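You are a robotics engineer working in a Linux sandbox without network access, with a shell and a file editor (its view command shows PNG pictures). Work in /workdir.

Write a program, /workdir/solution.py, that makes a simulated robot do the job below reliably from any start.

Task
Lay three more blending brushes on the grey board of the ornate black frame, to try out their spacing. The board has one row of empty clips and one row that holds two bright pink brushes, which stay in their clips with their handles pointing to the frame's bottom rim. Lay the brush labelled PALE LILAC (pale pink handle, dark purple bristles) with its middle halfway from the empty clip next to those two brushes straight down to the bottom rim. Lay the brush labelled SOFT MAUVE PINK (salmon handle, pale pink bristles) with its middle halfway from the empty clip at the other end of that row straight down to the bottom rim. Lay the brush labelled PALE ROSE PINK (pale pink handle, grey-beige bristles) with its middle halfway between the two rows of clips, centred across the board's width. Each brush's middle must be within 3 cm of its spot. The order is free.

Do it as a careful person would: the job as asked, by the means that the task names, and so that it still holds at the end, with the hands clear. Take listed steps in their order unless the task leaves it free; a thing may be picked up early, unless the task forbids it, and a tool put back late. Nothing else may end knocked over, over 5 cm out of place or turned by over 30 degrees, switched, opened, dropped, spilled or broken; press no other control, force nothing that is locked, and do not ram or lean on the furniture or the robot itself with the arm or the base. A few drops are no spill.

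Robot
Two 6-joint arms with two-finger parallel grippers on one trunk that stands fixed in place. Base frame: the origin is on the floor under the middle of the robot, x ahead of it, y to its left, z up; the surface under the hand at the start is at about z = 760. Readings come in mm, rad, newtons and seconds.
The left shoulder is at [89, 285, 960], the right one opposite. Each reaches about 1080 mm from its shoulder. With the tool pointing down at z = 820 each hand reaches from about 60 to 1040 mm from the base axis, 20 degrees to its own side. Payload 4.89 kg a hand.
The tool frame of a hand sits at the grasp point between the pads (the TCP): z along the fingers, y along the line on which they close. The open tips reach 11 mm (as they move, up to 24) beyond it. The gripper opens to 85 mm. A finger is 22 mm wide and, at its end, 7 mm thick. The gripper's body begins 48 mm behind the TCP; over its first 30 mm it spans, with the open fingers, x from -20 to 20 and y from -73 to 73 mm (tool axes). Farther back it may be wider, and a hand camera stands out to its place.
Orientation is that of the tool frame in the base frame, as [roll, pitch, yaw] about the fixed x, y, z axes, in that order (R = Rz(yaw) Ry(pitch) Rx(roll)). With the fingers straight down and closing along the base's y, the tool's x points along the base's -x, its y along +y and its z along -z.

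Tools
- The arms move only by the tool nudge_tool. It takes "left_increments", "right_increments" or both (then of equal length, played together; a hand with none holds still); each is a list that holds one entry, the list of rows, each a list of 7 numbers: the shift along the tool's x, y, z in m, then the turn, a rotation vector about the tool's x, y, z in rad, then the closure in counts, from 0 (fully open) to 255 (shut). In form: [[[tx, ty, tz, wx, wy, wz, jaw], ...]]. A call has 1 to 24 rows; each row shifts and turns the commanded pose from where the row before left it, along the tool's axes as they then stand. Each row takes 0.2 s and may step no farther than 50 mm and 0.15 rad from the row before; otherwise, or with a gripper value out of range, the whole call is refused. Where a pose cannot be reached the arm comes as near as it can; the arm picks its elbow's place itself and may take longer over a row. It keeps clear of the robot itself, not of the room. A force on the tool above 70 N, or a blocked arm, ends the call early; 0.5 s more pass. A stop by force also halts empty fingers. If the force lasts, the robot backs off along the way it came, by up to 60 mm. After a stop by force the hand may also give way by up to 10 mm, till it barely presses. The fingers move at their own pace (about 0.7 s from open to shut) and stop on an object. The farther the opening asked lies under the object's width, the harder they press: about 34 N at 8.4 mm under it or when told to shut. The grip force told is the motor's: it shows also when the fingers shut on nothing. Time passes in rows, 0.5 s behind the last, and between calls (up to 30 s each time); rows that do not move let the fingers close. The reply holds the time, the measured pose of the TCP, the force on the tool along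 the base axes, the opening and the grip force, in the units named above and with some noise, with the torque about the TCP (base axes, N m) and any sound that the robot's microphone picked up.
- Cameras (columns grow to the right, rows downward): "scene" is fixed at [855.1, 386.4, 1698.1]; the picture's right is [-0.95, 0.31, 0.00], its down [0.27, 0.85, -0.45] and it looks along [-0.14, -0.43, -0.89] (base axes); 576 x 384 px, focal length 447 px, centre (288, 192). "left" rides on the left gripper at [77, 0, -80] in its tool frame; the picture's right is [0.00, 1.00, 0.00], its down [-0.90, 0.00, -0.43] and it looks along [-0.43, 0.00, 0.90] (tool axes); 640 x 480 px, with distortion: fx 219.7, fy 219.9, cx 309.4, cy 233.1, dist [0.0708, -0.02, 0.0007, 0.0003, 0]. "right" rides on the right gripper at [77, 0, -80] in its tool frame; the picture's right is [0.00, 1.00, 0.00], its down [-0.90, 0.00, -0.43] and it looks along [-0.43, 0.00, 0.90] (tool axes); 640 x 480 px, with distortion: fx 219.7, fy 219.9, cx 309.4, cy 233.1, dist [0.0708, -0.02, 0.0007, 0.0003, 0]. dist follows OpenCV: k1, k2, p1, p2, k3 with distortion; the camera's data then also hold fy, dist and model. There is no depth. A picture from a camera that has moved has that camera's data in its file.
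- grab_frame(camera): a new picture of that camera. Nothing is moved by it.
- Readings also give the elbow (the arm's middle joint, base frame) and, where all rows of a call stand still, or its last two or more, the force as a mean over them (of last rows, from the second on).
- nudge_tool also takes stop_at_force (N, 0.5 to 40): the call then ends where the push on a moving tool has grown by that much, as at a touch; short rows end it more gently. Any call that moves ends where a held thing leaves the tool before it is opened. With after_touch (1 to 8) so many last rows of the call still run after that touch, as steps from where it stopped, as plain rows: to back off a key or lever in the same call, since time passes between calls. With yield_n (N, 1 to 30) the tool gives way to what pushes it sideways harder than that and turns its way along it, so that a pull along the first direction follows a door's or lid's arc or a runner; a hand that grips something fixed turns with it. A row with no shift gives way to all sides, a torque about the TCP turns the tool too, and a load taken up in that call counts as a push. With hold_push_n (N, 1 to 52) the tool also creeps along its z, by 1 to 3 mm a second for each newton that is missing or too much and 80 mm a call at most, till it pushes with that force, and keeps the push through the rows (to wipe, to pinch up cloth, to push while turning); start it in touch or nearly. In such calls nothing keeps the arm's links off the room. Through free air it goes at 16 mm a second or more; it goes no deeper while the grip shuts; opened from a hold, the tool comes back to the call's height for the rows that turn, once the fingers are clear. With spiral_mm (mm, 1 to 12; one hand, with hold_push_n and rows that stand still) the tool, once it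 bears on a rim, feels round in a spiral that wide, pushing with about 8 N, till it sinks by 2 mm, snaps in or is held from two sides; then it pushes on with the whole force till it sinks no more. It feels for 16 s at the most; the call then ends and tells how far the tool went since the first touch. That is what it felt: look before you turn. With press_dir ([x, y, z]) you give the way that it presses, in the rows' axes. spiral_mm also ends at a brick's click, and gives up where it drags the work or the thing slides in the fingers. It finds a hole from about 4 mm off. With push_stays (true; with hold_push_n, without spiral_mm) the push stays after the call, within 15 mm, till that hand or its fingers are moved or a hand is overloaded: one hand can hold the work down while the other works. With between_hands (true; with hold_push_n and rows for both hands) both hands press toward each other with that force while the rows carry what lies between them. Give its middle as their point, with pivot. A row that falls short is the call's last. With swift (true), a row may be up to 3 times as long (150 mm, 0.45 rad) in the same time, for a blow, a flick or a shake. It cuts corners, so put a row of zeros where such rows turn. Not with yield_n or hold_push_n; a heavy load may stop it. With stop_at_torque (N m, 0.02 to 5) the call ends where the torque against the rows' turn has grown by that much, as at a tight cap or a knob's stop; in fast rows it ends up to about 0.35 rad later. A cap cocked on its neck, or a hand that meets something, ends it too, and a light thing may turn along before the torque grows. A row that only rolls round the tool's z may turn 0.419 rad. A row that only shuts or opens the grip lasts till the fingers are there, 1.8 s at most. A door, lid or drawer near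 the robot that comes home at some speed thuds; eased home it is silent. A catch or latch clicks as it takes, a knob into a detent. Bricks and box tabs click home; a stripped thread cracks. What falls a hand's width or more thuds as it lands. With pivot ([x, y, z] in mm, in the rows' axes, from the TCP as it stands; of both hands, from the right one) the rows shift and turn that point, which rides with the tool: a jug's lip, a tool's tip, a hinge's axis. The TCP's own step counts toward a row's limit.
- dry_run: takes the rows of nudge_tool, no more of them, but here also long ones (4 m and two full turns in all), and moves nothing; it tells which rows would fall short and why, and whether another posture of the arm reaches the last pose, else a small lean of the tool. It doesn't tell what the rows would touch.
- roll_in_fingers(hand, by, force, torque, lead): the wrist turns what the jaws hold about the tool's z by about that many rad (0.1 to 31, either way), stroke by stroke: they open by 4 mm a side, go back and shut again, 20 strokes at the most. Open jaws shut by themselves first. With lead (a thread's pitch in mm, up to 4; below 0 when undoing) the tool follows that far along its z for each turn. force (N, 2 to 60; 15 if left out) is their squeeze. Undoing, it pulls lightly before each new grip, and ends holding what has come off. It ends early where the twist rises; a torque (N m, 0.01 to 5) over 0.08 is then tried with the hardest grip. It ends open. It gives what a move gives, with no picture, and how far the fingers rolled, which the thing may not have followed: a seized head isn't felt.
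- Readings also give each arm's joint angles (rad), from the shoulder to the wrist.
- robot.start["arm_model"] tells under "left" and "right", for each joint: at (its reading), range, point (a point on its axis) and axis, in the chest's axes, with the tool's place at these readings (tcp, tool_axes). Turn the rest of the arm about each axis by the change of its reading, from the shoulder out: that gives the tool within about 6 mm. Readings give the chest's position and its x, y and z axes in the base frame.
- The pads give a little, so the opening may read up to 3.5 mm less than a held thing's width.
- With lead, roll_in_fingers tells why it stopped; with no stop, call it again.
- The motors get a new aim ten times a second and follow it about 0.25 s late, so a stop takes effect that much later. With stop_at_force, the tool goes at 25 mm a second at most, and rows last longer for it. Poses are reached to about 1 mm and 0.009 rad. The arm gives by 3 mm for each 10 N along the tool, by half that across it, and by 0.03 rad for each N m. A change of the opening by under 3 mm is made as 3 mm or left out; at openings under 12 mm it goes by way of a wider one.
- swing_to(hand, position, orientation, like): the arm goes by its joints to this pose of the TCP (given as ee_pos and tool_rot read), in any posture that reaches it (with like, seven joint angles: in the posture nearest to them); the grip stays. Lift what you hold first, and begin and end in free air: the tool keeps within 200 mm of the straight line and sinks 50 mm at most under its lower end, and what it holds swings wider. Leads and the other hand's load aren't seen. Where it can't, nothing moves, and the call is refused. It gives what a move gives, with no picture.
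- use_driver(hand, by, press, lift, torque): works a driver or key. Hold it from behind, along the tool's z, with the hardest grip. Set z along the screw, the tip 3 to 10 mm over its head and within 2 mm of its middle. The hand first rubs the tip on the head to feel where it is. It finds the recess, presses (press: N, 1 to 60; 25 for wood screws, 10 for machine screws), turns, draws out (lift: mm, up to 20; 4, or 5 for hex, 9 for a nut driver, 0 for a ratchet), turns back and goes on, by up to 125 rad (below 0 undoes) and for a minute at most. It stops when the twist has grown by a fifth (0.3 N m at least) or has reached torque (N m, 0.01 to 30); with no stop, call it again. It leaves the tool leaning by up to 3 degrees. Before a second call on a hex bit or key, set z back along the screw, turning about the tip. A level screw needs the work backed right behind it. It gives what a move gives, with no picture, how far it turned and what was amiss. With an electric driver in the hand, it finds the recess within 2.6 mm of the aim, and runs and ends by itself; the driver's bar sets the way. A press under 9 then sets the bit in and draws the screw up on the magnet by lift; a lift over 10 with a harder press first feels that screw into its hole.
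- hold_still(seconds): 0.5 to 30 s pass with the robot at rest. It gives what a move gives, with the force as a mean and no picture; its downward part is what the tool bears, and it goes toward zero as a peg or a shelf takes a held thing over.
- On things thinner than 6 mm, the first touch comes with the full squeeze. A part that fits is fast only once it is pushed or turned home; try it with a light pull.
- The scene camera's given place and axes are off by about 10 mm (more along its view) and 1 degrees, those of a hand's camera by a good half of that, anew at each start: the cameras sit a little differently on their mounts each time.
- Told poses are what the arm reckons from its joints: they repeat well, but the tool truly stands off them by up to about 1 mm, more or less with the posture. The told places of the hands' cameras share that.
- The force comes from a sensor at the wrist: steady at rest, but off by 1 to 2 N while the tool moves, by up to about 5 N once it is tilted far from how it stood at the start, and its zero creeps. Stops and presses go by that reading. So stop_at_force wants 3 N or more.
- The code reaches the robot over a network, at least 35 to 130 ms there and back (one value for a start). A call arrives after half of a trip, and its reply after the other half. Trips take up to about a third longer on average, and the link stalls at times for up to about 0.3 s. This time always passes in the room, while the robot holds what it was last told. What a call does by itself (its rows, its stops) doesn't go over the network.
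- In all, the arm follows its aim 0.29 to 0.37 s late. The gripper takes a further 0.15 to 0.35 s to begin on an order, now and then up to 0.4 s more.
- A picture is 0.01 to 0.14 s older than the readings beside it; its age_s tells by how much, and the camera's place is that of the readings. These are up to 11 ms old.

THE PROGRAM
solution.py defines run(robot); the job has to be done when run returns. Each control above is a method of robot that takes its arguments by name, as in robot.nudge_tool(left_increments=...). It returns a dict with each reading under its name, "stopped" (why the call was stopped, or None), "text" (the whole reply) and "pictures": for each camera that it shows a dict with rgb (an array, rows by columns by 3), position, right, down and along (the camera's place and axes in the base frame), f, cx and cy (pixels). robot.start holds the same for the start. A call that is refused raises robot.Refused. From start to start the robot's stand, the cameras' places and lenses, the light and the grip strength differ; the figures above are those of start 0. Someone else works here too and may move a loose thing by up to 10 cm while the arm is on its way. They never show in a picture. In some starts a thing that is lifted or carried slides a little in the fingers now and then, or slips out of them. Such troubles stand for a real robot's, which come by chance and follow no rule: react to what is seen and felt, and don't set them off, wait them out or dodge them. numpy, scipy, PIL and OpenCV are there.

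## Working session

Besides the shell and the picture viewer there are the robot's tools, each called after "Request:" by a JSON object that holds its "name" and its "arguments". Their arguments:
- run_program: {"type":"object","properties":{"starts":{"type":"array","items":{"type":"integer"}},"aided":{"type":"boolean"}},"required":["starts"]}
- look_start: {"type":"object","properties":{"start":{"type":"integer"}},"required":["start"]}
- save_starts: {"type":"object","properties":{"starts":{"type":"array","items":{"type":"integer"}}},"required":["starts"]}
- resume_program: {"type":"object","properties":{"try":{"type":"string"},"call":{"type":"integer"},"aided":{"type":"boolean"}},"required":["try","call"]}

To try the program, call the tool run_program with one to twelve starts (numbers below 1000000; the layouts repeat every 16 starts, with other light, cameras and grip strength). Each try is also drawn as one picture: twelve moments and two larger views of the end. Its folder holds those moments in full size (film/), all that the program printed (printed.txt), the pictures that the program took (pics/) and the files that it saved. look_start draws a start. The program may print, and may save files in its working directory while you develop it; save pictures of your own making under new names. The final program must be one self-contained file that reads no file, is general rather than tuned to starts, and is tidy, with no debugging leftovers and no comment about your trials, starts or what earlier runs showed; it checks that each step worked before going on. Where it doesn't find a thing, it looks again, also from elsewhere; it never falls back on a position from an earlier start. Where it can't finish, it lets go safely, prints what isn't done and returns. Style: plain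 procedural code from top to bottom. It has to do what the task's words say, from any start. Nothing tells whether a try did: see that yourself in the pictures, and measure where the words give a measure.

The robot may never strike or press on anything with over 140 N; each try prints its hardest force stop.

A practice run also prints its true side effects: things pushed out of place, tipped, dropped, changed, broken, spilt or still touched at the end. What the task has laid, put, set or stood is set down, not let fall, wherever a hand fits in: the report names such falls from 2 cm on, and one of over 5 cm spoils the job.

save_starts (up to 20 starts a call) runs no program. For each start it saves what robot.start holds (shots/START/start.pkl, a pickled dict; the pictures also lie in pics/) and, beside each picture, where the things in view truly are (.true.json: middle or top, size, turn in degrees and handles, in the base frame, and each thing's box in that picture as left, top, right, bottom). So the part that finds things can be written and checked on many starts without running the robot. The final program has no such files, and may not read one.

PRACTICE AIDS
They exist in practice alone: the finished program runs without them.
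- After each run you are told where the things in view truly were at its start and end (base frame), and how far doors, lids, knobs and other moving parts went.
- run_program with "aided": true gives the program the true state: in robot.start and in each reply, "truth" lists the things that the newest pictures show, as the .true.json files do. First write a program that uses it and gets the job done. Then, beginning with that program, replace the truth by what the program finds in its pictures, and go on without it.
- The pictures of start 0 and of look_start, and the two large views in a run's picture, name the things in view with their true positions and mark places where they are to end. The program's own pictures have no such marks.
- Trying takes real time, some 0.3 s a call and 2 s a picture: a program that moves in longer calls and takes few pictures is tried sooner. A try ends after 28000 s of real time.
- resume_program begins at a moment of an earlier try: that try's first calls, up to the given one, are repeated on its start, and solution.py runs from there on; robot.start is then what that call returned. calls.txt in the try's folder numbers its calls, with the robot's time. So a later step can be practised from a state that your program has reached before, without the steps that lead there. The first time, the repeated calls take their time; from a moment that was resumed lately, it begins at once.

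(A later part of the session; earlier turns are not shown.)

Request:
{"name": "run_program", "arguments": {"starts": [9], "aided": true}}

```text
start 9: the program ran to its end; ended at 184 s after 135 calls; force stops 0; side effects: none; picture: runs/005_start9/film.png
truly, at the start (base frame, mm): blending brush middle [775.0, -229.0, 772.0], turned 9.0 degrees; fourth lower clip space top [796.0, -32.0, 769.0], turned -90.0 degrees; blending brush middle [816.0, 226.0, 772.0], turned -11.0 degrees; board middle top [945.0, -10.0, 769.0], turned -90.0 degrees; blending brush middle [828.0, 269.0, 772.0], turned 8.0 degrees; lower board space top [795.0, 30.0, 769.0], turned -90.0 degrees; blending brush middle [824.0, 305.0, 772.0], turned -1.0 degrees; blank card middle [750.0, 465.0, 760.0], turned -86.0 degrees; blending brush middle [821.0, 342.0, 772.0], turned -1.0 degrees; blending brush middle [787.0, -260.0, 772.0], turned -5.0 degrees; blending brush middle [822.0, -105.0, 781.0], turned -1.0 degrees; blending brush middle [778.0, -294.0, 772.0], turned -1.0 degrees; sixth lower clip tongue middle [854.0, -108.0, 776.0], turned to -0.0 degrees (shut 0.0, open 28.0); blending brush middle [829.0, -70.0, 781.0], turned 2.0 degrees; blending brush middle [776.0, -323.0, 772.0], turned 1.0 degrees; fifth lower clip tongue middle [857.0, -71.0, 776.0], turned to -0.0 degrees (shut 0.0, open 28.0)
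truly, at the end (base frame, mm): blending brush middle [820.0, -30.0, 781.0], turned 16.0 degrees; fourth lower clip space top [796.0, -32.0, 769.0], turned -90.0 degrees; blending brush middle [932.0, -10.0, 781.0], turned -28.0 degrees; board middle top [945.0, -10.0, 769.0], turned -90.0 degrees; blending brush middle [819.0, 80.0, 781.0], turned -19.0 degrees; lower board space top [795.0, 30.0, 769.0], turned -90.0 degrees; label strip middle [642.0, -487.0, 760.0], its own corners [[645.0, -451.0, 761.0], [630.0, -522.0, 761.0], [639.0, -524.0, 761.0], [654.0, -452.0, 761.0]], 100% lying open; label strip middle [674.0, -502.0, 761.0], its own corners [[665.0, -468.0, 762.0], [674.0, -537.0, 762.0], [683.0, -536.0, 762.0], [674.0, -467.0, 762.0]], 100% lying open; label strip middle [702.0, -491.0, 761.0], its own corners [[703.0, -456.0, 762.0], [692.0, -525.0, 763.0], [701.0, -526.0, 763.0], [712.0, -457.0, 762.0]], 100% lying open; blank card middle [750.0, 465.0, 760.0], turned -86.0 degrees; label strip middle [730.0, -513.0, 760.0], its own corners [[716.0, -478.0, 761.0], [735.0, -551.0, 761.0], [743.0, -548.0, 761.0], [725.0, -476.0, 761.0]], 100% lying open; label strip middle [762.0, -506.0, 761.0], its own corners [[741.0, -475.0, 761.0], [775.0, -542.0, 761.0], [783.0, -537.0, 761.0], [749.0, -471.0, 761.0]], 100% lying open; blending brush middle [772.0, -379.0, 772.0], turned 4.0 degrees; blending brush middle [779.0, -353.0, 772.0], turned 5.0 degrees; blending brush middle [776.0, -323.0, 772.0], turned 1.0 degrees; loose clip tongue middle [707.0, -617.0, 771.0], turned to -0.0 degrees (shut 0.0, open 28.0)
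truly, parts that move: sixth lower clip tongue turns from 0 (shut) to 28 (open) degrees: -0 at the start, -0 to -0 on the way, -0 at the end; fifth lower clip tongue turns from 0 (shut) to 28 (open) degrees: -0 at the start, -0 to -0 on the way, -0 at the end; first lower clip tongue turns from 0 (shut) to 28 (open) degrees: -0 at the start, -0 to -0 on the way, -0 at the end; second lower clip tongue turns from 0 (shut) to 28 (open) degrees: -0 at the start, -0 to -0 on the way, -0 at the end; third lower clip tongue turns from 0 (shut) to 28 (open) degrees: -0 at the start, -0 to -0 on the way, -0 at the end; loose clip tongue turns from 0 (shut) to 28 (open) degrees: -0 at the start, -0 to -0 on the way, -0 at the end; first upper clip tongue turns from 0 (shut) to 28 (open) degrees: -0 at the start, -0 to -0 on the way, -0 at the end; second upper clip tongue turns from 0 (shut) to 28 (open) degrees: -0 at the start, -0 to -0 on the way, -0 at the end
PALE ROSE PINK slipped out of the fingers; looking for it.
SOFT MAUVE PINK slipped out of the fingers; looking for it.
PALE ROSE PINK lies on the board, 0 mm from its spot.
SOFT MAUVE PINK lies on the board, 18 mm from its spot.
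PALE LILAC lies on the board, 19 mm from its spot.
cpu 28 pics 50
```

```bash
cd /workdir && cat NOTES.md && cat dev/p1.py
```

```text
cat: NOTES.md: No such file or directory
```

```bash
cd /workdir && cat dev/p2.py && cat dev/dbg.py
```

```text
# ------------------------------------------------------------------ the arms

def tool_axes(yaw, tilt):
    """The tool with its camera behind it and its fingers leaning forward by tilt."""
    return heading(yaw, tilt) * [-1, 1, -1]


def tool_pose(job, hand):
    now = job["now"]
    return np.array(now[hand + "_ee_pos"], float), Rotation.from_euler("xyz", now[hand + "_tool_rot"]).as_matrix()


def attitude(job, hand):
    axes = tool_pose(job, hand)[1]
    return np.arctan2(-axes[0, 1], axes[1, 1]), np.arcsin(np.clip(-axes[2, 0], -1, 1))


def opening(job, hand):
    return job["now"][hand + "_opening"]


def tip_drop(tilt):
    """How far the lowest corner of the fingers is under the TCP."""
    return TIP_REACH * np.cos(tilt) + FINGER_HALF_WIDTH * abs(np.sin(tilt))


def reaches(job, hand, place, yaw, tilt):
    """Whether the arm gets to this pose with every joint well inside its range."""
    if abs(yaw) > 2.7:
        return False
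    start = job["robot"].start
    model, chest = start["arm_model"][hand], np.array(start["chest axes"], float)
    joints = [i for i, axis in enumerate(model["axis"]) if any(axis)]
    at, limits, points, axes = (np.array(model[key], float)[joints] for key in ("at", "range", "point", "axis"))
    goal, goal_axes = chest @ (np.asarray(place) - start["chest position"]), chest @ tool_axes(yaw, tilt)
    change = np.zeros(len(joints))
    for _ in range(30):
        turn, shift, lines = np.eye(3), np.zeros(3), []
        for point, axis, step in zip(points, axes, Rotation.from_rotvec(axes * change[:, None]).as_matrix()):
            lines.append((turn @ point + shift, turn @ axis))
            turn, shift = turn @ step, shift + turn @ (point - step @ point)
        tcp = turn @ model["tcp"] + shift
        twist = Rotation.from_matrix(goal_axes @ np.array(model["tool_axes"]) @ turn.T).as_rotvec()
        miss = np.r_[(goal - tcp) / 300, twist]
        if np.linalg.norm(miss) < 1e-3:
            return bool(((at + change > limits[:, 0] + 0.25) & (at + change < limits[:, 1] - 0.25)).all())
        pivots, ways = np.array(lines).transpose(1, 0, 2)
        jacobian = np.c_[np.cross(ways, tcp - pivots) / 300, ways]
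        move = jacobian @ np.linalg.solve(jacobian.T @ jacobian + 1e-3 * np.eye(6), miss)
        change += move * min(1, 0.3 / np.abs(move).max())
    return False


def nudge(job, hand, rows, **options):
    """Play the rows; tells why they were stopped, or None."""
    jaw = float(np.clip(255 * (1 - job["grip"][hand] / WIDE_OPEN), 0, 255))
    rows = [[float(value) for value in row] + [jaw] for row in rows]
    for first in range(0, len(rows), 24):
        job["now"] = job["robot"].nudge_tool(**{hand + "_increments": [rows[first:first + 24]]}, **options)
        if job["now"]["stopped"]:
            return job["now"]["stopped"]
    return None


def straight_rows(job, hand, goal, yaw, tilt, step):
    place, axes = tool_pose(job, hand)
    first, last = np.array(attitude(job, hand)), np.array([yaw, tilt])
    count = int(max(np.linalg.norm(goal - place) / step, np.linalg.norm(last - first) / 0.12)) + 1
    rows = []
    for i in range(1, count + 1):
        turn = Rotation.from_matrix(axes.T @ tool_axes(*(first + (last - first) * i / count))).as_rotvec()
        turn *= min(1, 0.145 / max(np.linalg.norm(turn), 1e-9))
        rows.append([*(axes.T @ (goal - place) / count / 1000), *turn])
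        axes = axes @ Rotation.from_rotvec(turn).as_matrix()
    return rows


def holding(job, hand):
    return job["grip"][hand] == 0 and opening(job, hand) > 3


def go(job, hand, goal, yaw, tilt, step=40.0):
    """Move straight through free air. Ends early if the fingers lose what they hold."""
    goal = np.asarray(goal, float)
    for _ in range(2):
        stopped = nudge(job, hand, straight_rows(job, hand, goal, yaw, tilt, step))
        if stopped and "left the tool" in stopped:
            nudge(job, hand, np.zeros((3, 6)))
            if not holding(job, hand):
                return
        elif stopped:
            raise RuntimeError(f"the {hand} arm was {stopped}")
        elif np.linalg.norm(tool_pose(job, hand)[0] - goal) < 4:
            return
    raise RuntimeError(f"the {hand} arm did not get to {goal.round()}")


def rise(job, hand, z, step=15.0):
    place = tool_pose(job, hand)[0]
    if place[2] < z - 0.5:
        go(job, hand, [*place[:2], z], *attitude(job, hand), step)


def feel_down(job, hand, goal, yaw, tilt):
    """Sink slowly to the goal, or till the hand touches something; tells whether it did."""
    rows = straight_rows(job, hand, np.asarray(goal, float), yaw, tilt, 3.0)
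    return nudge(job, hand, rows, stop_at_force=TOUCH_FORCE) is not None


def grip(job, hand, width):
    job["grip"][hand] = width
    if abs(opening(job, hand) - width) > 1.5:
        nudge(job, hand, np.zeros((1, 6)))


def release(job, hand):
    """Open just enough to free the brush and lift the fingers clear of it."""
    grip(job, hand, max(opening(job, hand) + 8, 16))
    rise(job, hand, CARRY_Z + 45)


def let_go_safely(job, hand):
    if holding(job, hand):
        feel_down(job, hand, [*tool_pose(job, hand)[0][:2], TABLE_Z + TIP_REACH - 5], *attitude(job, hand))
    if job["grip"][hand] == 0:
        release(job, hand)
    rise(job, hand, CARRY_Z + 45)


def park(job, hand):
    let_go_safely(job, hand)
    job["grip"][hand] = WIDE_OPEN
    go(job, hand, [540, 400 * SIDE[hand], TABLE_Z + 220], 0.0, 0.0)


def photograph(job, hand):
    picture = job["robot"].grab_frame(camera=hand)["pictures"][hand]
    view = make_view(picture, (*tool_pose(job, hand), opening(job, hand)))
    return remount(view, job["mount"].get(hand, np.zeros(6)))


def look_from(job, hand, eye, yaw):
    """A picture taken from above eye's place, or from as near to it as the arm reaches."""
    yaw = float(np.clip(wrap(yaw), -2.4, 2.4))
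    start = job["robot"].start
    inward = np.r_[np.add(start["arm_model"][hand]["point"][0], start["chest position"])[:2] - eye[:2], 0]
    inward /= np.linalg.norm(inward)
    for back in range(0, 400, 20):
        tilt = min(back / 500, 0.3) * max(-inward @ heading(yaw)[:, 0], 0)
        place = eye + back * inward - tool_axes(yaw, tilt) @ job["camera"][hand]
        if reaches(job, hand, place, yaw, tilt):
            job["grip"][hand] = WIDE_OPEN
            go(job, hand, place, yaw, tilt)
            grip(job, hand, WIDE_OPEN)
            return photograph(job, hand)
    raise RuntimeError(f"the {hand} camera cannot be brought over {eye.round()}")


# ------------------------------------------------------------------ the plan

def pose_on_board(board, pose):
    """A brush's pose in the base frame, from its pose in the board's axes."""
    return np.r_[on_board(board, *pose[:3]), wrap(pose[3] + board["yaw"]), pose[4]]


def clip_distance(clips, local):
    """How far places on the board are from the nearest clip's tongue."""
    over = np.abs(local[..., None, :2] - clips) - CLIP_TONGUE
    return np.linalg.norm(np.maximum(over, 0), axis=-1).min(-1)


def read_board(views, board):
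    """The clips, the two pink brushes and the three spots, in the board's axes; None if unclear."""
    centre = on_board(board, board["length"] / 4, 0, AXIS_HEIGHT)
    for view in views:
        pink = [brush["pose"] for brush in find_brushes([view], centre, board["width"] / 2)
                if brush["colours"][0] > 0.24 and beyond_board(board, brush["pose"][:3]) < 0]
        if len(pink) == 2:
            break
    else:
        return None
    clips = find_clips(views, board, pink)
    pink = np.array([np.r_[to_board(board, pose[:3]), pose[3] - board["yaw"], 0] for pose in pink])
    rows = []
    for group in (clips[clips[:, 0] < pink[:, 0].mean() + HALF_LENGTH], clips[clips[:, 0] > pink[:, 0].mean() + HALF_LENGTH]):
        level = np.abs(group[:, :1] - group[:, 0]) < 7
        if len(group) < 3 or level.sum(1).max() < 3:
            return None
        rows.append(group[level[np.argmax(level.sum(1))]])
    lower, upper = rows
    away = -np.sign(pink[:, 1].mean())
    lower = lower[np.argsort(away * lower[:, 1])]
    gaps = np.diff(np.r_[(away * pink[:, 1]).max(), away * lower[:, 1], board["width"] / 2])
    if gaps.max() > 1.5 * gaps[1:-1].min() or gaps.min() < 0.55 * np.median(gaps):
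        return None
    spots = {LILAC: lower[0] * [0.5, 1], MAUVE: lower[-1] * [0.5, 1],
             ROSE: np.array([(lower[:, 0].mean() + upper[:, 0].mean()) / 2, 0])}
    return {"clips": np.r_[lower, upper, [[lower[0, 0], v] for v in pink[:, 1]]], "pink": pink, "spots": spots}


def locate_board(job, views):
    """Find the board anew in these views; tells whether it was found."""
    board = find_board(views)
    if board is not None:
        board, share = fit_board(views, board, resize=True)
        if share > 0.7:
            job["board"] = board
            return True
    return False


def first_sight(job, hand):
    """Roughly where the board is: by the scene camera, else by the hand's."""
    job["board"] = find_board([make_view(job["robot"].grab_frame(camera="scene")["pictures"]["scene"])])
    for x, y in ((700, 0), (700, 250), (500, 0), (500, 250)):
        if job["board"] is None:
            job["board"] = find_board([look_from(job, hand, np.array([x, y * SIDE[hand], TABLE_Z + 380]), 0.0)])
    if job["board"] is None:
        raise RuntimeError("the frame was not found")


def survey(job, hand):
    """Look at the frame from several sides, to learn how the hand's camera sits and what is on the board."""
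    side = SIDE[hand]
    job["mount"].pop(hand, None)
    for extra in (0, 20, -15):
        first_sight(job, hand)
        board = job["board"]
        eyes = ((0, 210, 200, 0), (100, 230, 165, -75), (60, 20, 150, -10), (20, 0, 230, 0), (50, 80, 165, 55))
        views = [look_from(job, hand, on_board(board, u - extra, side * v, height + abs(extra)),
                           side * np.radians(yaw)) for u, v, height, yaw in eyes]
        error = mount_error(views, board)
        if error is None:
            continue
        views = [remount(view, error) for view in views]
        if locate_board(job, views):
            job["layout"] = job["layout"] or read_board(views[3:] + views[:3], job["board"])
            if job["layout"]:
                job["mount"][hand] = error
                return
    raise RuntimeError("the board and its clips could not be measured")


def flat_pose(board, clips, spot, taken, best_yaw):
    """The pose nearest to the spot in which a brush lies flat on the board, clear of rim, clips and brushes.

    A brush is longer than the way from a clip to the rim, so its neck may pass between two clips."""
    us, vs = np.arange(-110, 111.0), np.arange(-110, 111.0)
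    local = grid([*spot, 0], 0.0, us, vs)
    free = np.min([clip_distance(clips, local)] + [brush_distance(pose, local) - 2 for pose in taken], axis=0)
    inside = -beyond_board(dict(board, origin=np.zeros(3), yaw=0.0), local)
    s = np.arange(-72.5, 73, 2.5)
    radius = np.minimum(half_width(s), HALF_LENGTH - np.abs(s))
    shifts = grid([0, 0, 0], 0.0, np.arange(-28, 29.0), np.arange(-28, 29.0)).reshape(-1, 3)[:, :2]
    shifts = shifts[np.linalg.norm(shifts, axis=1) < SPOT_TOLERANCE - 2]
    best, best_cost = None, np.inf
    for yaw in best_yaw + np.radians(np.arange(-60, 61, 2)):
        cells = np.moveaxis(shifts[:, None] + np.outer(s, heading(yaw)[:2, 0]) - [us[0], vs[0]], 2, 0)
        room, to_rim = ((ndimage.map_coordinates(field, cells, order=1) - radius).min(1) for field in (free, inside))
        cost = (np.linalg.norm(shifts, axis=1) + 3 * abs(yaw - best_yaw) - 0.5 * np.minimum(room, 5)
                + 10 * np.maximum(2.5 - room, 0) + 10 * np.maximum(-1 - to_rim, 0))
        if cost.min() < best_cost:
            best, best_cost = np.r_[spot + shifts[np.argmin(cost)], AXIS_HEIGHT, yaw, 0], cost.min()
    return best


def goal_pose(job, hand, name):
    """Where this brush is to lie, in the board's axes. The two tight spots get their room first."""
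    board, layout = job["board"], job["layout"]
    shoulder = job["robot"].start["arm_model"][hand]["point"][0]
    for each, spot in layout["spots"].items():
        if each not in job["goals"]:
            way = on_board(board, *spot) - shoulder
            best_yaw = wrap(np.arctan2(way[1], way[0]) - board["yaw"]) if each == ROSE else 0.0
            job["goals"][each] = flat_pose(board, layout["clips"], spot, [*layout["pink"], *job["goals"].values()], best_yaw)
        if each == name:
            return job["goals"][name]


def floor_height(job, view, points, others):
    """The height of whatever a finger would come down on at these points."""
    board = job["board"]
    beyond = beyond_board(board, points)
    top, seen = sample(view, points * [1, 1, 0] + [0, 0, TABLE_Z + BOARD_HEIGHT])
    height = np.where(beyond < 2, TABLE_Z + BOARD_HEIGHT, TABLE_Z)
    ornament = (beyond < 1.6 * FRAME_WIDTH) & seen & (top[..., 2] < 0.2)
    height[(beyond >= 2) & ((beyond < 20) | ornament)] = TABLE_Z + FRAME_HEIGHT
    height[clip_distance(job["layout"]["clips"], to_board(board, points)) < 1] = TABLE_Z + BOARD_HEIGHT + CLIP_HEIGHT
    for pose in others + [pose_on_board(board, pose) for pose in job["layout"]["pink"]]:
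        s = (points - pose[:3]) @ heading(pose[3])[:, 0]
        crest = pose[2] + s * np.tan(pose[4]) + np.where(s > HEAD_START, HEAD_TOP, half_thick(s))
        height = np.where(brush_distance(pose, points) < 0.5, np.maximum(height, crest), height)
    return height


def grasp_place(pose, station, tilt):
    """The TCP's place for fingers astride the brush at this station, as deep as its underside."""
    on_axis = pose[:3] + station * heading(pose[3], pose[4])[:, 0]
    return on_axis - heading(pose[3])[:, 0] * TIP_REACH * np.sin(tilt) + [0, 0, tip_drop(tilt) - AXIS_HEIGHT]


def choose_grasp(job, hand, view, pose, others, goal, failed):
    """(station, opening, tilt at the pick, tilt at the goal): near the middle, with room for the fingers."""
    options = []
    for station, margin in itertools.product((0, 6, 12, -8, -18, -28, -38, -48), (4.5, 2.5)):
        along = station + np.linspace(-1, 1, 13) * (FINGER_HALF_WIDTH + 1)
        half = half_width(along[1:-1]).max()
        across = np.linspace(half + 1, half + margin + FINGER_THICK + 1, 7)
        floor = floor_height(job, view, grid(pose[:3], pose[3], along, np.r_[-across, across]), others)
        depth = pose[2] + station * np.sin(pose[4]) - floor.max()
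        cost = abs(station) / 6 + 3 * max(3 - depth, 0) - 1.5 * margin + 12 * sum(abs(station - s) < 7 for s in failed)
        options.append((cost, station, 2 * (half + margin)))
    for _, station, width in sorted(options):
        for tilt in TILTS:
            pick_tilt = min(tilt + pose[4], TILTS[-1] + 0.04)
            if all(reaches(job, hand, grasp_place(at, station, lean) + [0, 0, 50], at[3], lean)
                   for at, lean in ((goal, tilt), (pose, pick_tilt))):
                return station, width, pick_tilt, tilt
    return None


# ------------------------------------------------------------------- the job

def surface_z(job, place):
    """About how high a brush's axis lies at this place."""
    return TABLE_Z + AXIS_HEIGHT + np.interp(beyond_board(job["board"], place), [-20, 10, 45, FRAME_WIDTH + 10],
                                             [BOARD_HEIGHT, FRAME_HEIGHT - 2, FRAME_HEIGHT - 4, 0])


def pick_out(job, brushes, name):
    """The named brush. Once handled it may have rolled over: then the one with its handle that is no other known brush."""
    brush = named(brushes, name)
    if brush is None and name in job["handled"]:
        strangers = [other for other in brushes if unlike(other["colours"], COLOURS[name][:2]) < 1.5
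                     and np.isfinite(other["colours"]).all()
                     and all(unlike(other["colours"], known) > 2 for known in job["bystanders"])]
        brush = strangers[0] if len(strangers) == 1 else None
    elif brush is not None and name not in job["handled"]:
        job["bystanders"] += [other["colours"] for other in brushes if not any(named([other], n) for n in COLOURS)]
    return brush


def look_over(job, hand, place):
    """The brushes around a place, seen from well above."""
    view = look_from(job, hand, np.array([place[0] - 85, place[1], TABLE_Z + 270]), 0.0)
    return find_brushes([view], np.r_[place[:2], surface_z(job, place[:3])], 170)


def look_closely(job, hand, pose):
    """Two views of a brush's place, from its left and its right."""
    back = -45 if abs(pose[3]) < 2.4 else 45
    eyes = [np.r_[pose[:2], TABLE_Z + 180] + heading(pose[3]) @ [back, across, 0] for across in (-40, 40)]
    eyes.sort(key=lambda eye: np.linalg.norm(eye - tool_pose(job, hand)[0]))
    return [look_from(job, hand, eye, pose[3] + np.pi * (back > 0)) for eye in eyes][::-1]


def measure_brush(job, hand, name, pose):
    """Find the brush at or around its last known pose: (its pose, the poses of its neighbours, a view), or None."""
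    for offset in (None, (0, 0), (0, 0), (-90, 0), (0, 90), (0, -90), (90, 0)):
        if offset is not None:
            brush = pick_out(job, look_over(job, hand, pose[:3] + [*offset, 0]), name)
            if brush is None:
                continue
            pose = brush["pose"]
        views = look_closely(job, hand, pose)
        brushes = find_brushes(views, np.r_[pose[:2], surface_z(job, pose[:3])], 115)
        brush = pick_out(job, brushes, name)
        if brush is not None and np.linalg.norm(brush["pose"][:2] - pose[:2]) < 35:
            return brush["pose"], [other["pose"] for other in brushes if other is not brush], views[0]
    return None


def check_board(job, hand, view):
    """Make sure that the frame is still where it was, and find it again if not."""
    board, share = fit_board([view], job["board"], resize=False)
    if share > 0.6:
        return board
    if not locate_board(job, [view]):
        place, (yaw, tilt) = tool_pose(job, hand)[0], attitude(job, hand)
        go(job, hand, place + heading(yaw) @ [-90, 0, 110], yaw, tilt, 25.0)
        found = locate_board(job, [photograph(job, hand)])
        go(job, hand, place, yaw, tilt, 25.0)
        if not found:
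            raise RuntimeError("the frame is no longer where it was")
    return job["board"]


def off_spot(job, board, name, pose):
    """How far the brush's middle is from its spot, and how far its higher end is off the board."""
    local = to_board(board, pose[:3])
    return np.linalg.norm(local[:2] - job["layout"]["spots"][name]), local[2] - AXIS_HEIGHT + 50 * abs(pose[4])


def in_tool(job, hand, pose):
    """A brush's middle and direction in the tool's axes."""
    place, axes = tool_pose(job, hand)
    return (pose[:3] - place) @ axes, heading(pose[3], pose[4])[:, 0] @ axes


def held_pose(job, hand, hold):
    place, axes = tool_pose(job, hand)
    way = axes @ hold[1]
    return np.r_[place + axes @ hold[0], np.arctan2(way[1], way[0]), np.arcsin(way[2])]


def pick_up(job, hand, name, pose, station, width, tilt):
    """Grip the brush. Tells how it then lies in the tool, or "moved" or "missed"."""
    job["grip"][hand] = width
    place = grasp_place(pose, station, tilt)
    hover = max(place[2] + 35, CARRY_Z + tip_drop(tilt))
    go(job, hand, [*place[:2], hover], pose[3], tilt)
    grip(job, hand, width)
    seen, share = fit_brush([photograph(job, hand)], pose, COLOURS[name], 0.1)
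    if share < 0.45 or np.linalg.norm(seen[:2] - pose[:2]) > 5:
        return "moved"
    pose, place = seen, grasp_place(seen, station, tilt)
    touched = feel_down(job, hand, place - [0, 0, 3], pose[3], tilt)
    z = tool_pose(job, hand)[0][2]
    if z > place[2] + AXIS_HEIGHT - 1:
        return "missed"
    go(job, hand, [*place[:2], z + 1.2 if touched else place[2] - 1], pose[3], tilt)
    seen, share = fit_brush([photograph(job, hand)], pose, COLOURS[name], 0.5)
    if share < 0.35 or np.linalg.norm(seen[:2] - pose[:2]) > 6:
        return "moved"
    grip(job, hand, 0)
    job["handled"].add(name)
    if not 4 < opening(job, hand) < width - 2:
        return "missed"
    middle, way = in_tool(job, hand, seen)
    return middle * [1, 0, 1], way


def bring_over(job, hand, hold, goal, tilt):
    """The TCP's place and yaw that put the held brush at the goal."""
    way = tool_axes(0.0, tilt) @ hold[1]
    yaw = goal[3] - np.arctan2(way[1], way[0])
    return goal[:3] - tool_axes(yaw, tilt) @ hold[0], yaw


def carry_and_lay(job, hand, name, hold, tilt):
    """Carry the brush low to its goal and set it down by touch. Tells where it was last in the fingers."""
    hover = max(CARRY_Z + tip_drop(tilt), tool_pose(job, hand)[0][2] + 25)
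    rise(job, hand, hover)
    board = job["board"]
    for attempt in range(4):
        place, yaw = bring_over(job, hand, hold, pose_on_board(board, job["goals"][name]), tilt)
        if holding(job, hand):
            go(job, hand, [*place[:2], hover], yaw, tilt, 25.0)
        if not holding(job, hand):
            break

        # The brush may have slid in the fingers, and the frame may have been moved.
        view, width = photograph(job, hand), opening(job, hand)
        seen, share = fit_brush([view], held_pose(job, hand, hold), COLOURS[name], 0.5)
        if share > 0.35:
            hold = in_tool(job, hand, seen)
        board = check_board(job, hand, view)
        aim, yaw = bring_over(job, hand, hold, pose_on_board(board, job["goals"][name]), tilt)
        if np.linalg.norm(aim[:2] - place[:2]) > 12 and attempt < 3:
            continue
        if holding(job, hand):
            go(job, hand, aim + [0, 0, CLIP_HEIGHT + 9], yaw, tilt, 10.0)
        if holding(job, hand):
            feel_down(job, hand, aim - [0, 0, 8], yaw, tilt)
        is_down = tool_pose(job, hand)[0][2] < aim[2] + 4.5 and abs(opening(job, hand) - width) < 1
        if is_down or attempt == 3 or not holding(job, hand):
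            break
        rise(job, hand, hover)
    return held_pose(job, hand, hold)


def lay_brush(job, hand, name, pose):
    """Bring the brush to its spot, again and again if need be, till it is seen to lie there."""
    goal_pose(job, hand, name)
    failed, propped = [], 0
    for attempt in range(9):
        found = measure_brush(job, hand, name, pose)
        if found is None:
            return
        pose, others, view = found
        if beyond_board(job["board"], pose[:3]) < 0:
            miss, lift = off_spot(job, check_board(job, hand, view), name, pose)
            if miss < SPOT_TOLERANCE and (lift < 5 or propped == 2):
                job["laid"][name] = (pose, miss)
                return
            propped += miss < SPOT_TOLERANCE
        grasp = choose_grasp(job, hand, view, pose, others, pose_on_board(job["board"], job["goals"][name]), failed)
        if grasp is None or attempt == 8:
            return
        station, width, pick_tilt, tilt = grasp
        hold = pick_up(job, hand, name, pose, station, width, pick_tilt)
        if hold == "missed":
            failed.append(station)
        elif hold != "moved":
            pose, failed = carry_and_lay(job, hand, name, hold, tilt), []
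            if not holding(job, hand):
                print(f"{name} slipped out of the fingers; looking for it.")
        if job["grip"][hand] == 0:
            release(job, hand)
        rise(job, hand, CARRY_Z + 45)


def look_for(job, hand, names, widely):
    """Rough poses of the named brushes that lie on this hand's side of the frame or on it."""
    beside = job["board"]["width"] / 2 + FRAME_WIDTH + 50
    places = [(60, beside)] + widely * [(80, 30), (-90, beside), (200, beside), (60, beside + 170), (-170, 60)]
    found = {}
    for u, v in places:
        if len(found) < len(names):
            brushes = look_over(job, hand, on_board(job["board"], u, v * SIDE[hand]))
            for name in names:
                brush = pick_out(job, brushes, name)
                if brush is not None:
                    found.setdefault(name, brush["pose"])
    return found


def check_laid(job, hand):
    """Look once more at the brushes on the board, and strike off any that has left its spot."""
    view = look_from(job, hand, on_board(job["board"], 50, 0, 210), 0.0)
    board = check_board(job, hand, view)
    for name, (pose, _) in list(job["laid"].items()):
        pose, share = fit_brush([view], pose, COLOURS[name], 0.1)
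        miss = off_spot(job, board, name, pose)[0]
        job["laid"][name] = (pose, miss)
        if share < 0.35 or miss > SPOT_TOLERANCE + 2:
            del job["laid"][name]


def run(robot):
    job = {"robot": robot, "now": robot.start, "grip": {hand: WIDE_OPEN for hand in SIDE}, "camera": {}, "mount": {},
           "board": None, "layout": None, "goals": {}, "laid": {}, "handled": set(), "bystanders": []}
    for hand in SIDE:
        place, axes = tool_pose(job, hand)
        job["camera"][hand] = (robot.start["pictures"][hand]["position"] - place) @ axes

    # The hands take turns; from its second turn on, a hand searches farther afield.
    try:
        park(job, "right")
        for turn, hand in enumerate(list(SIDE) * 3):
            wanted = [name for name in COLOURS if name not in job["laid"]]
            if not wanted:
                break
            try:
                if hand not in job["mount"]:
                    survey(job, hand)
                for name, pose in look_for(job, hand, wanted, widely=turn > 1).items():
                    lay_brush(job, hand, name, pose)
                if len(job["laid"]) == len(COLOURS):
                    check_laid(job, hand)
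            except (RuntimeError, robot.Refused) as trouble:
                print(f"Interrupted: {trouble}.")
                job["mount"].pop(hand, None)
            park(job, hand)
    except (RuntimeError, robot.Refused) as trouble:
        print(f"Stopped: {trouble}.")

    for name in COLOURS:
        if name in job["laid"]:
            print(f"{name} lies on the board, {job['laid'][name][1]:.0f} mm from its spot.")
        else:
            print(f"NOT DONE: {name} was not seen to lie at its spot.")


# ---- development wrapper (not in the final file)
import pickle as _pk, time as _tm, traceback as _tb
_LOG, _TXT, _ST = [], [], {}
def _f(x):
    if isinstance(x, dict):
        if 'robot' in x: return ''
        if 'tints' in x: return 'V'
        return '{' + ' '.join(f'{k}:{_f(v)}' for k, v in x.items()) + '}'
    if isinstance(x, np.ndarray): return _f(x.tolist())
    if isinstance(x, (list, tuple)): return '[' + ' '.join(_f(v) for v in x) + ']'
    if isinstance(x, float): return '%.1f' % x if abs(x) > 3.2 else '%.2f' % x
    return str(x)
def _wrap(n):
    f = globals()[n]
    def g(*a, **k):
        if a and isinstance(a[0], dict) and 'robot' in a[0]: _ST['job'] = a[0]
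        r = f(*a, **k)
        _TXT.append(f"{_ST['job']['now']['time_s']} {n}({' '.join(_f(x) for x in a[:4])}) -> {_f(r)}")
        return r
    globals()[n] = g
for _n in 'park mount_error locate_board read_board goal_pose choose_grasp find_brushes measure_brush check_board off_spot pick_up carry_and_lay feel_down bring_over look_for'.split(): _wrap(_n)
_fb = fit_brush
def fit_brush(views, pose, handle, leeway):
    r = _fb(views, pose, handle, leeway)
    if 0.05 < leeway < 5: _TXT.append(f'   fit {_f(pose)} -> {_f(r)}')
    return r
class _R:
    def __init__(s, r): s.r = r; s.start = r.start; s.Refused = r.Refused; s.now = r.start
    def nudge_tool(s, **k):
        s.now = s.r.nudge_tool(**k)
        if s.now['stopped'] and 'as was asked' not in s.now['stopped']: _TXT.append('STOP ' + s.now['stopped'])
        return s.now
    def grab_frame(s, camera):
        r = s.r.grab_frame(camera=camera); t = r.get('truth')
        _LOG.append((camera, dict({k: v for k, v in s.now.items() if k != 'pictures'}, truth=t, tag='', i=0, mount=_ST['job']['mount'].get(camera)), r['pictures'][camera]))
        h = camera if camera != 'scene' else 'left'
        _TXT.append(f"   PIC {len(_LOG)-1} {camera} {_f(s.now[h+'_ee_pos'])} o={s.now[h+'_opening']} " + (' '.join('%d,%d,%d/%d/%d' % (*t[i]['centre'], t[i]['yaw'], t[i]['tilt']) for i in (2, 4, 0)) if t else ''))
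        return r
_run = run
def run(robot):
    t = _tm.process_time()
    try: _run(_R(robot))
    except Exception: print(_tb.format_exc())
    _pk.dump(_LOG, open('log.pkl', 'wb')); open('txt.txt', 'w').write('\n'.join(_TXT) + '\n')
    _pk.dump({k: v for k, v in _ST['job'].items() if k not in ('robot', 'now')}, open('job.pkl', 'wb'))
    print('cpu', round(_tm.process_time() - t), 'pics', len(_LOG))
```

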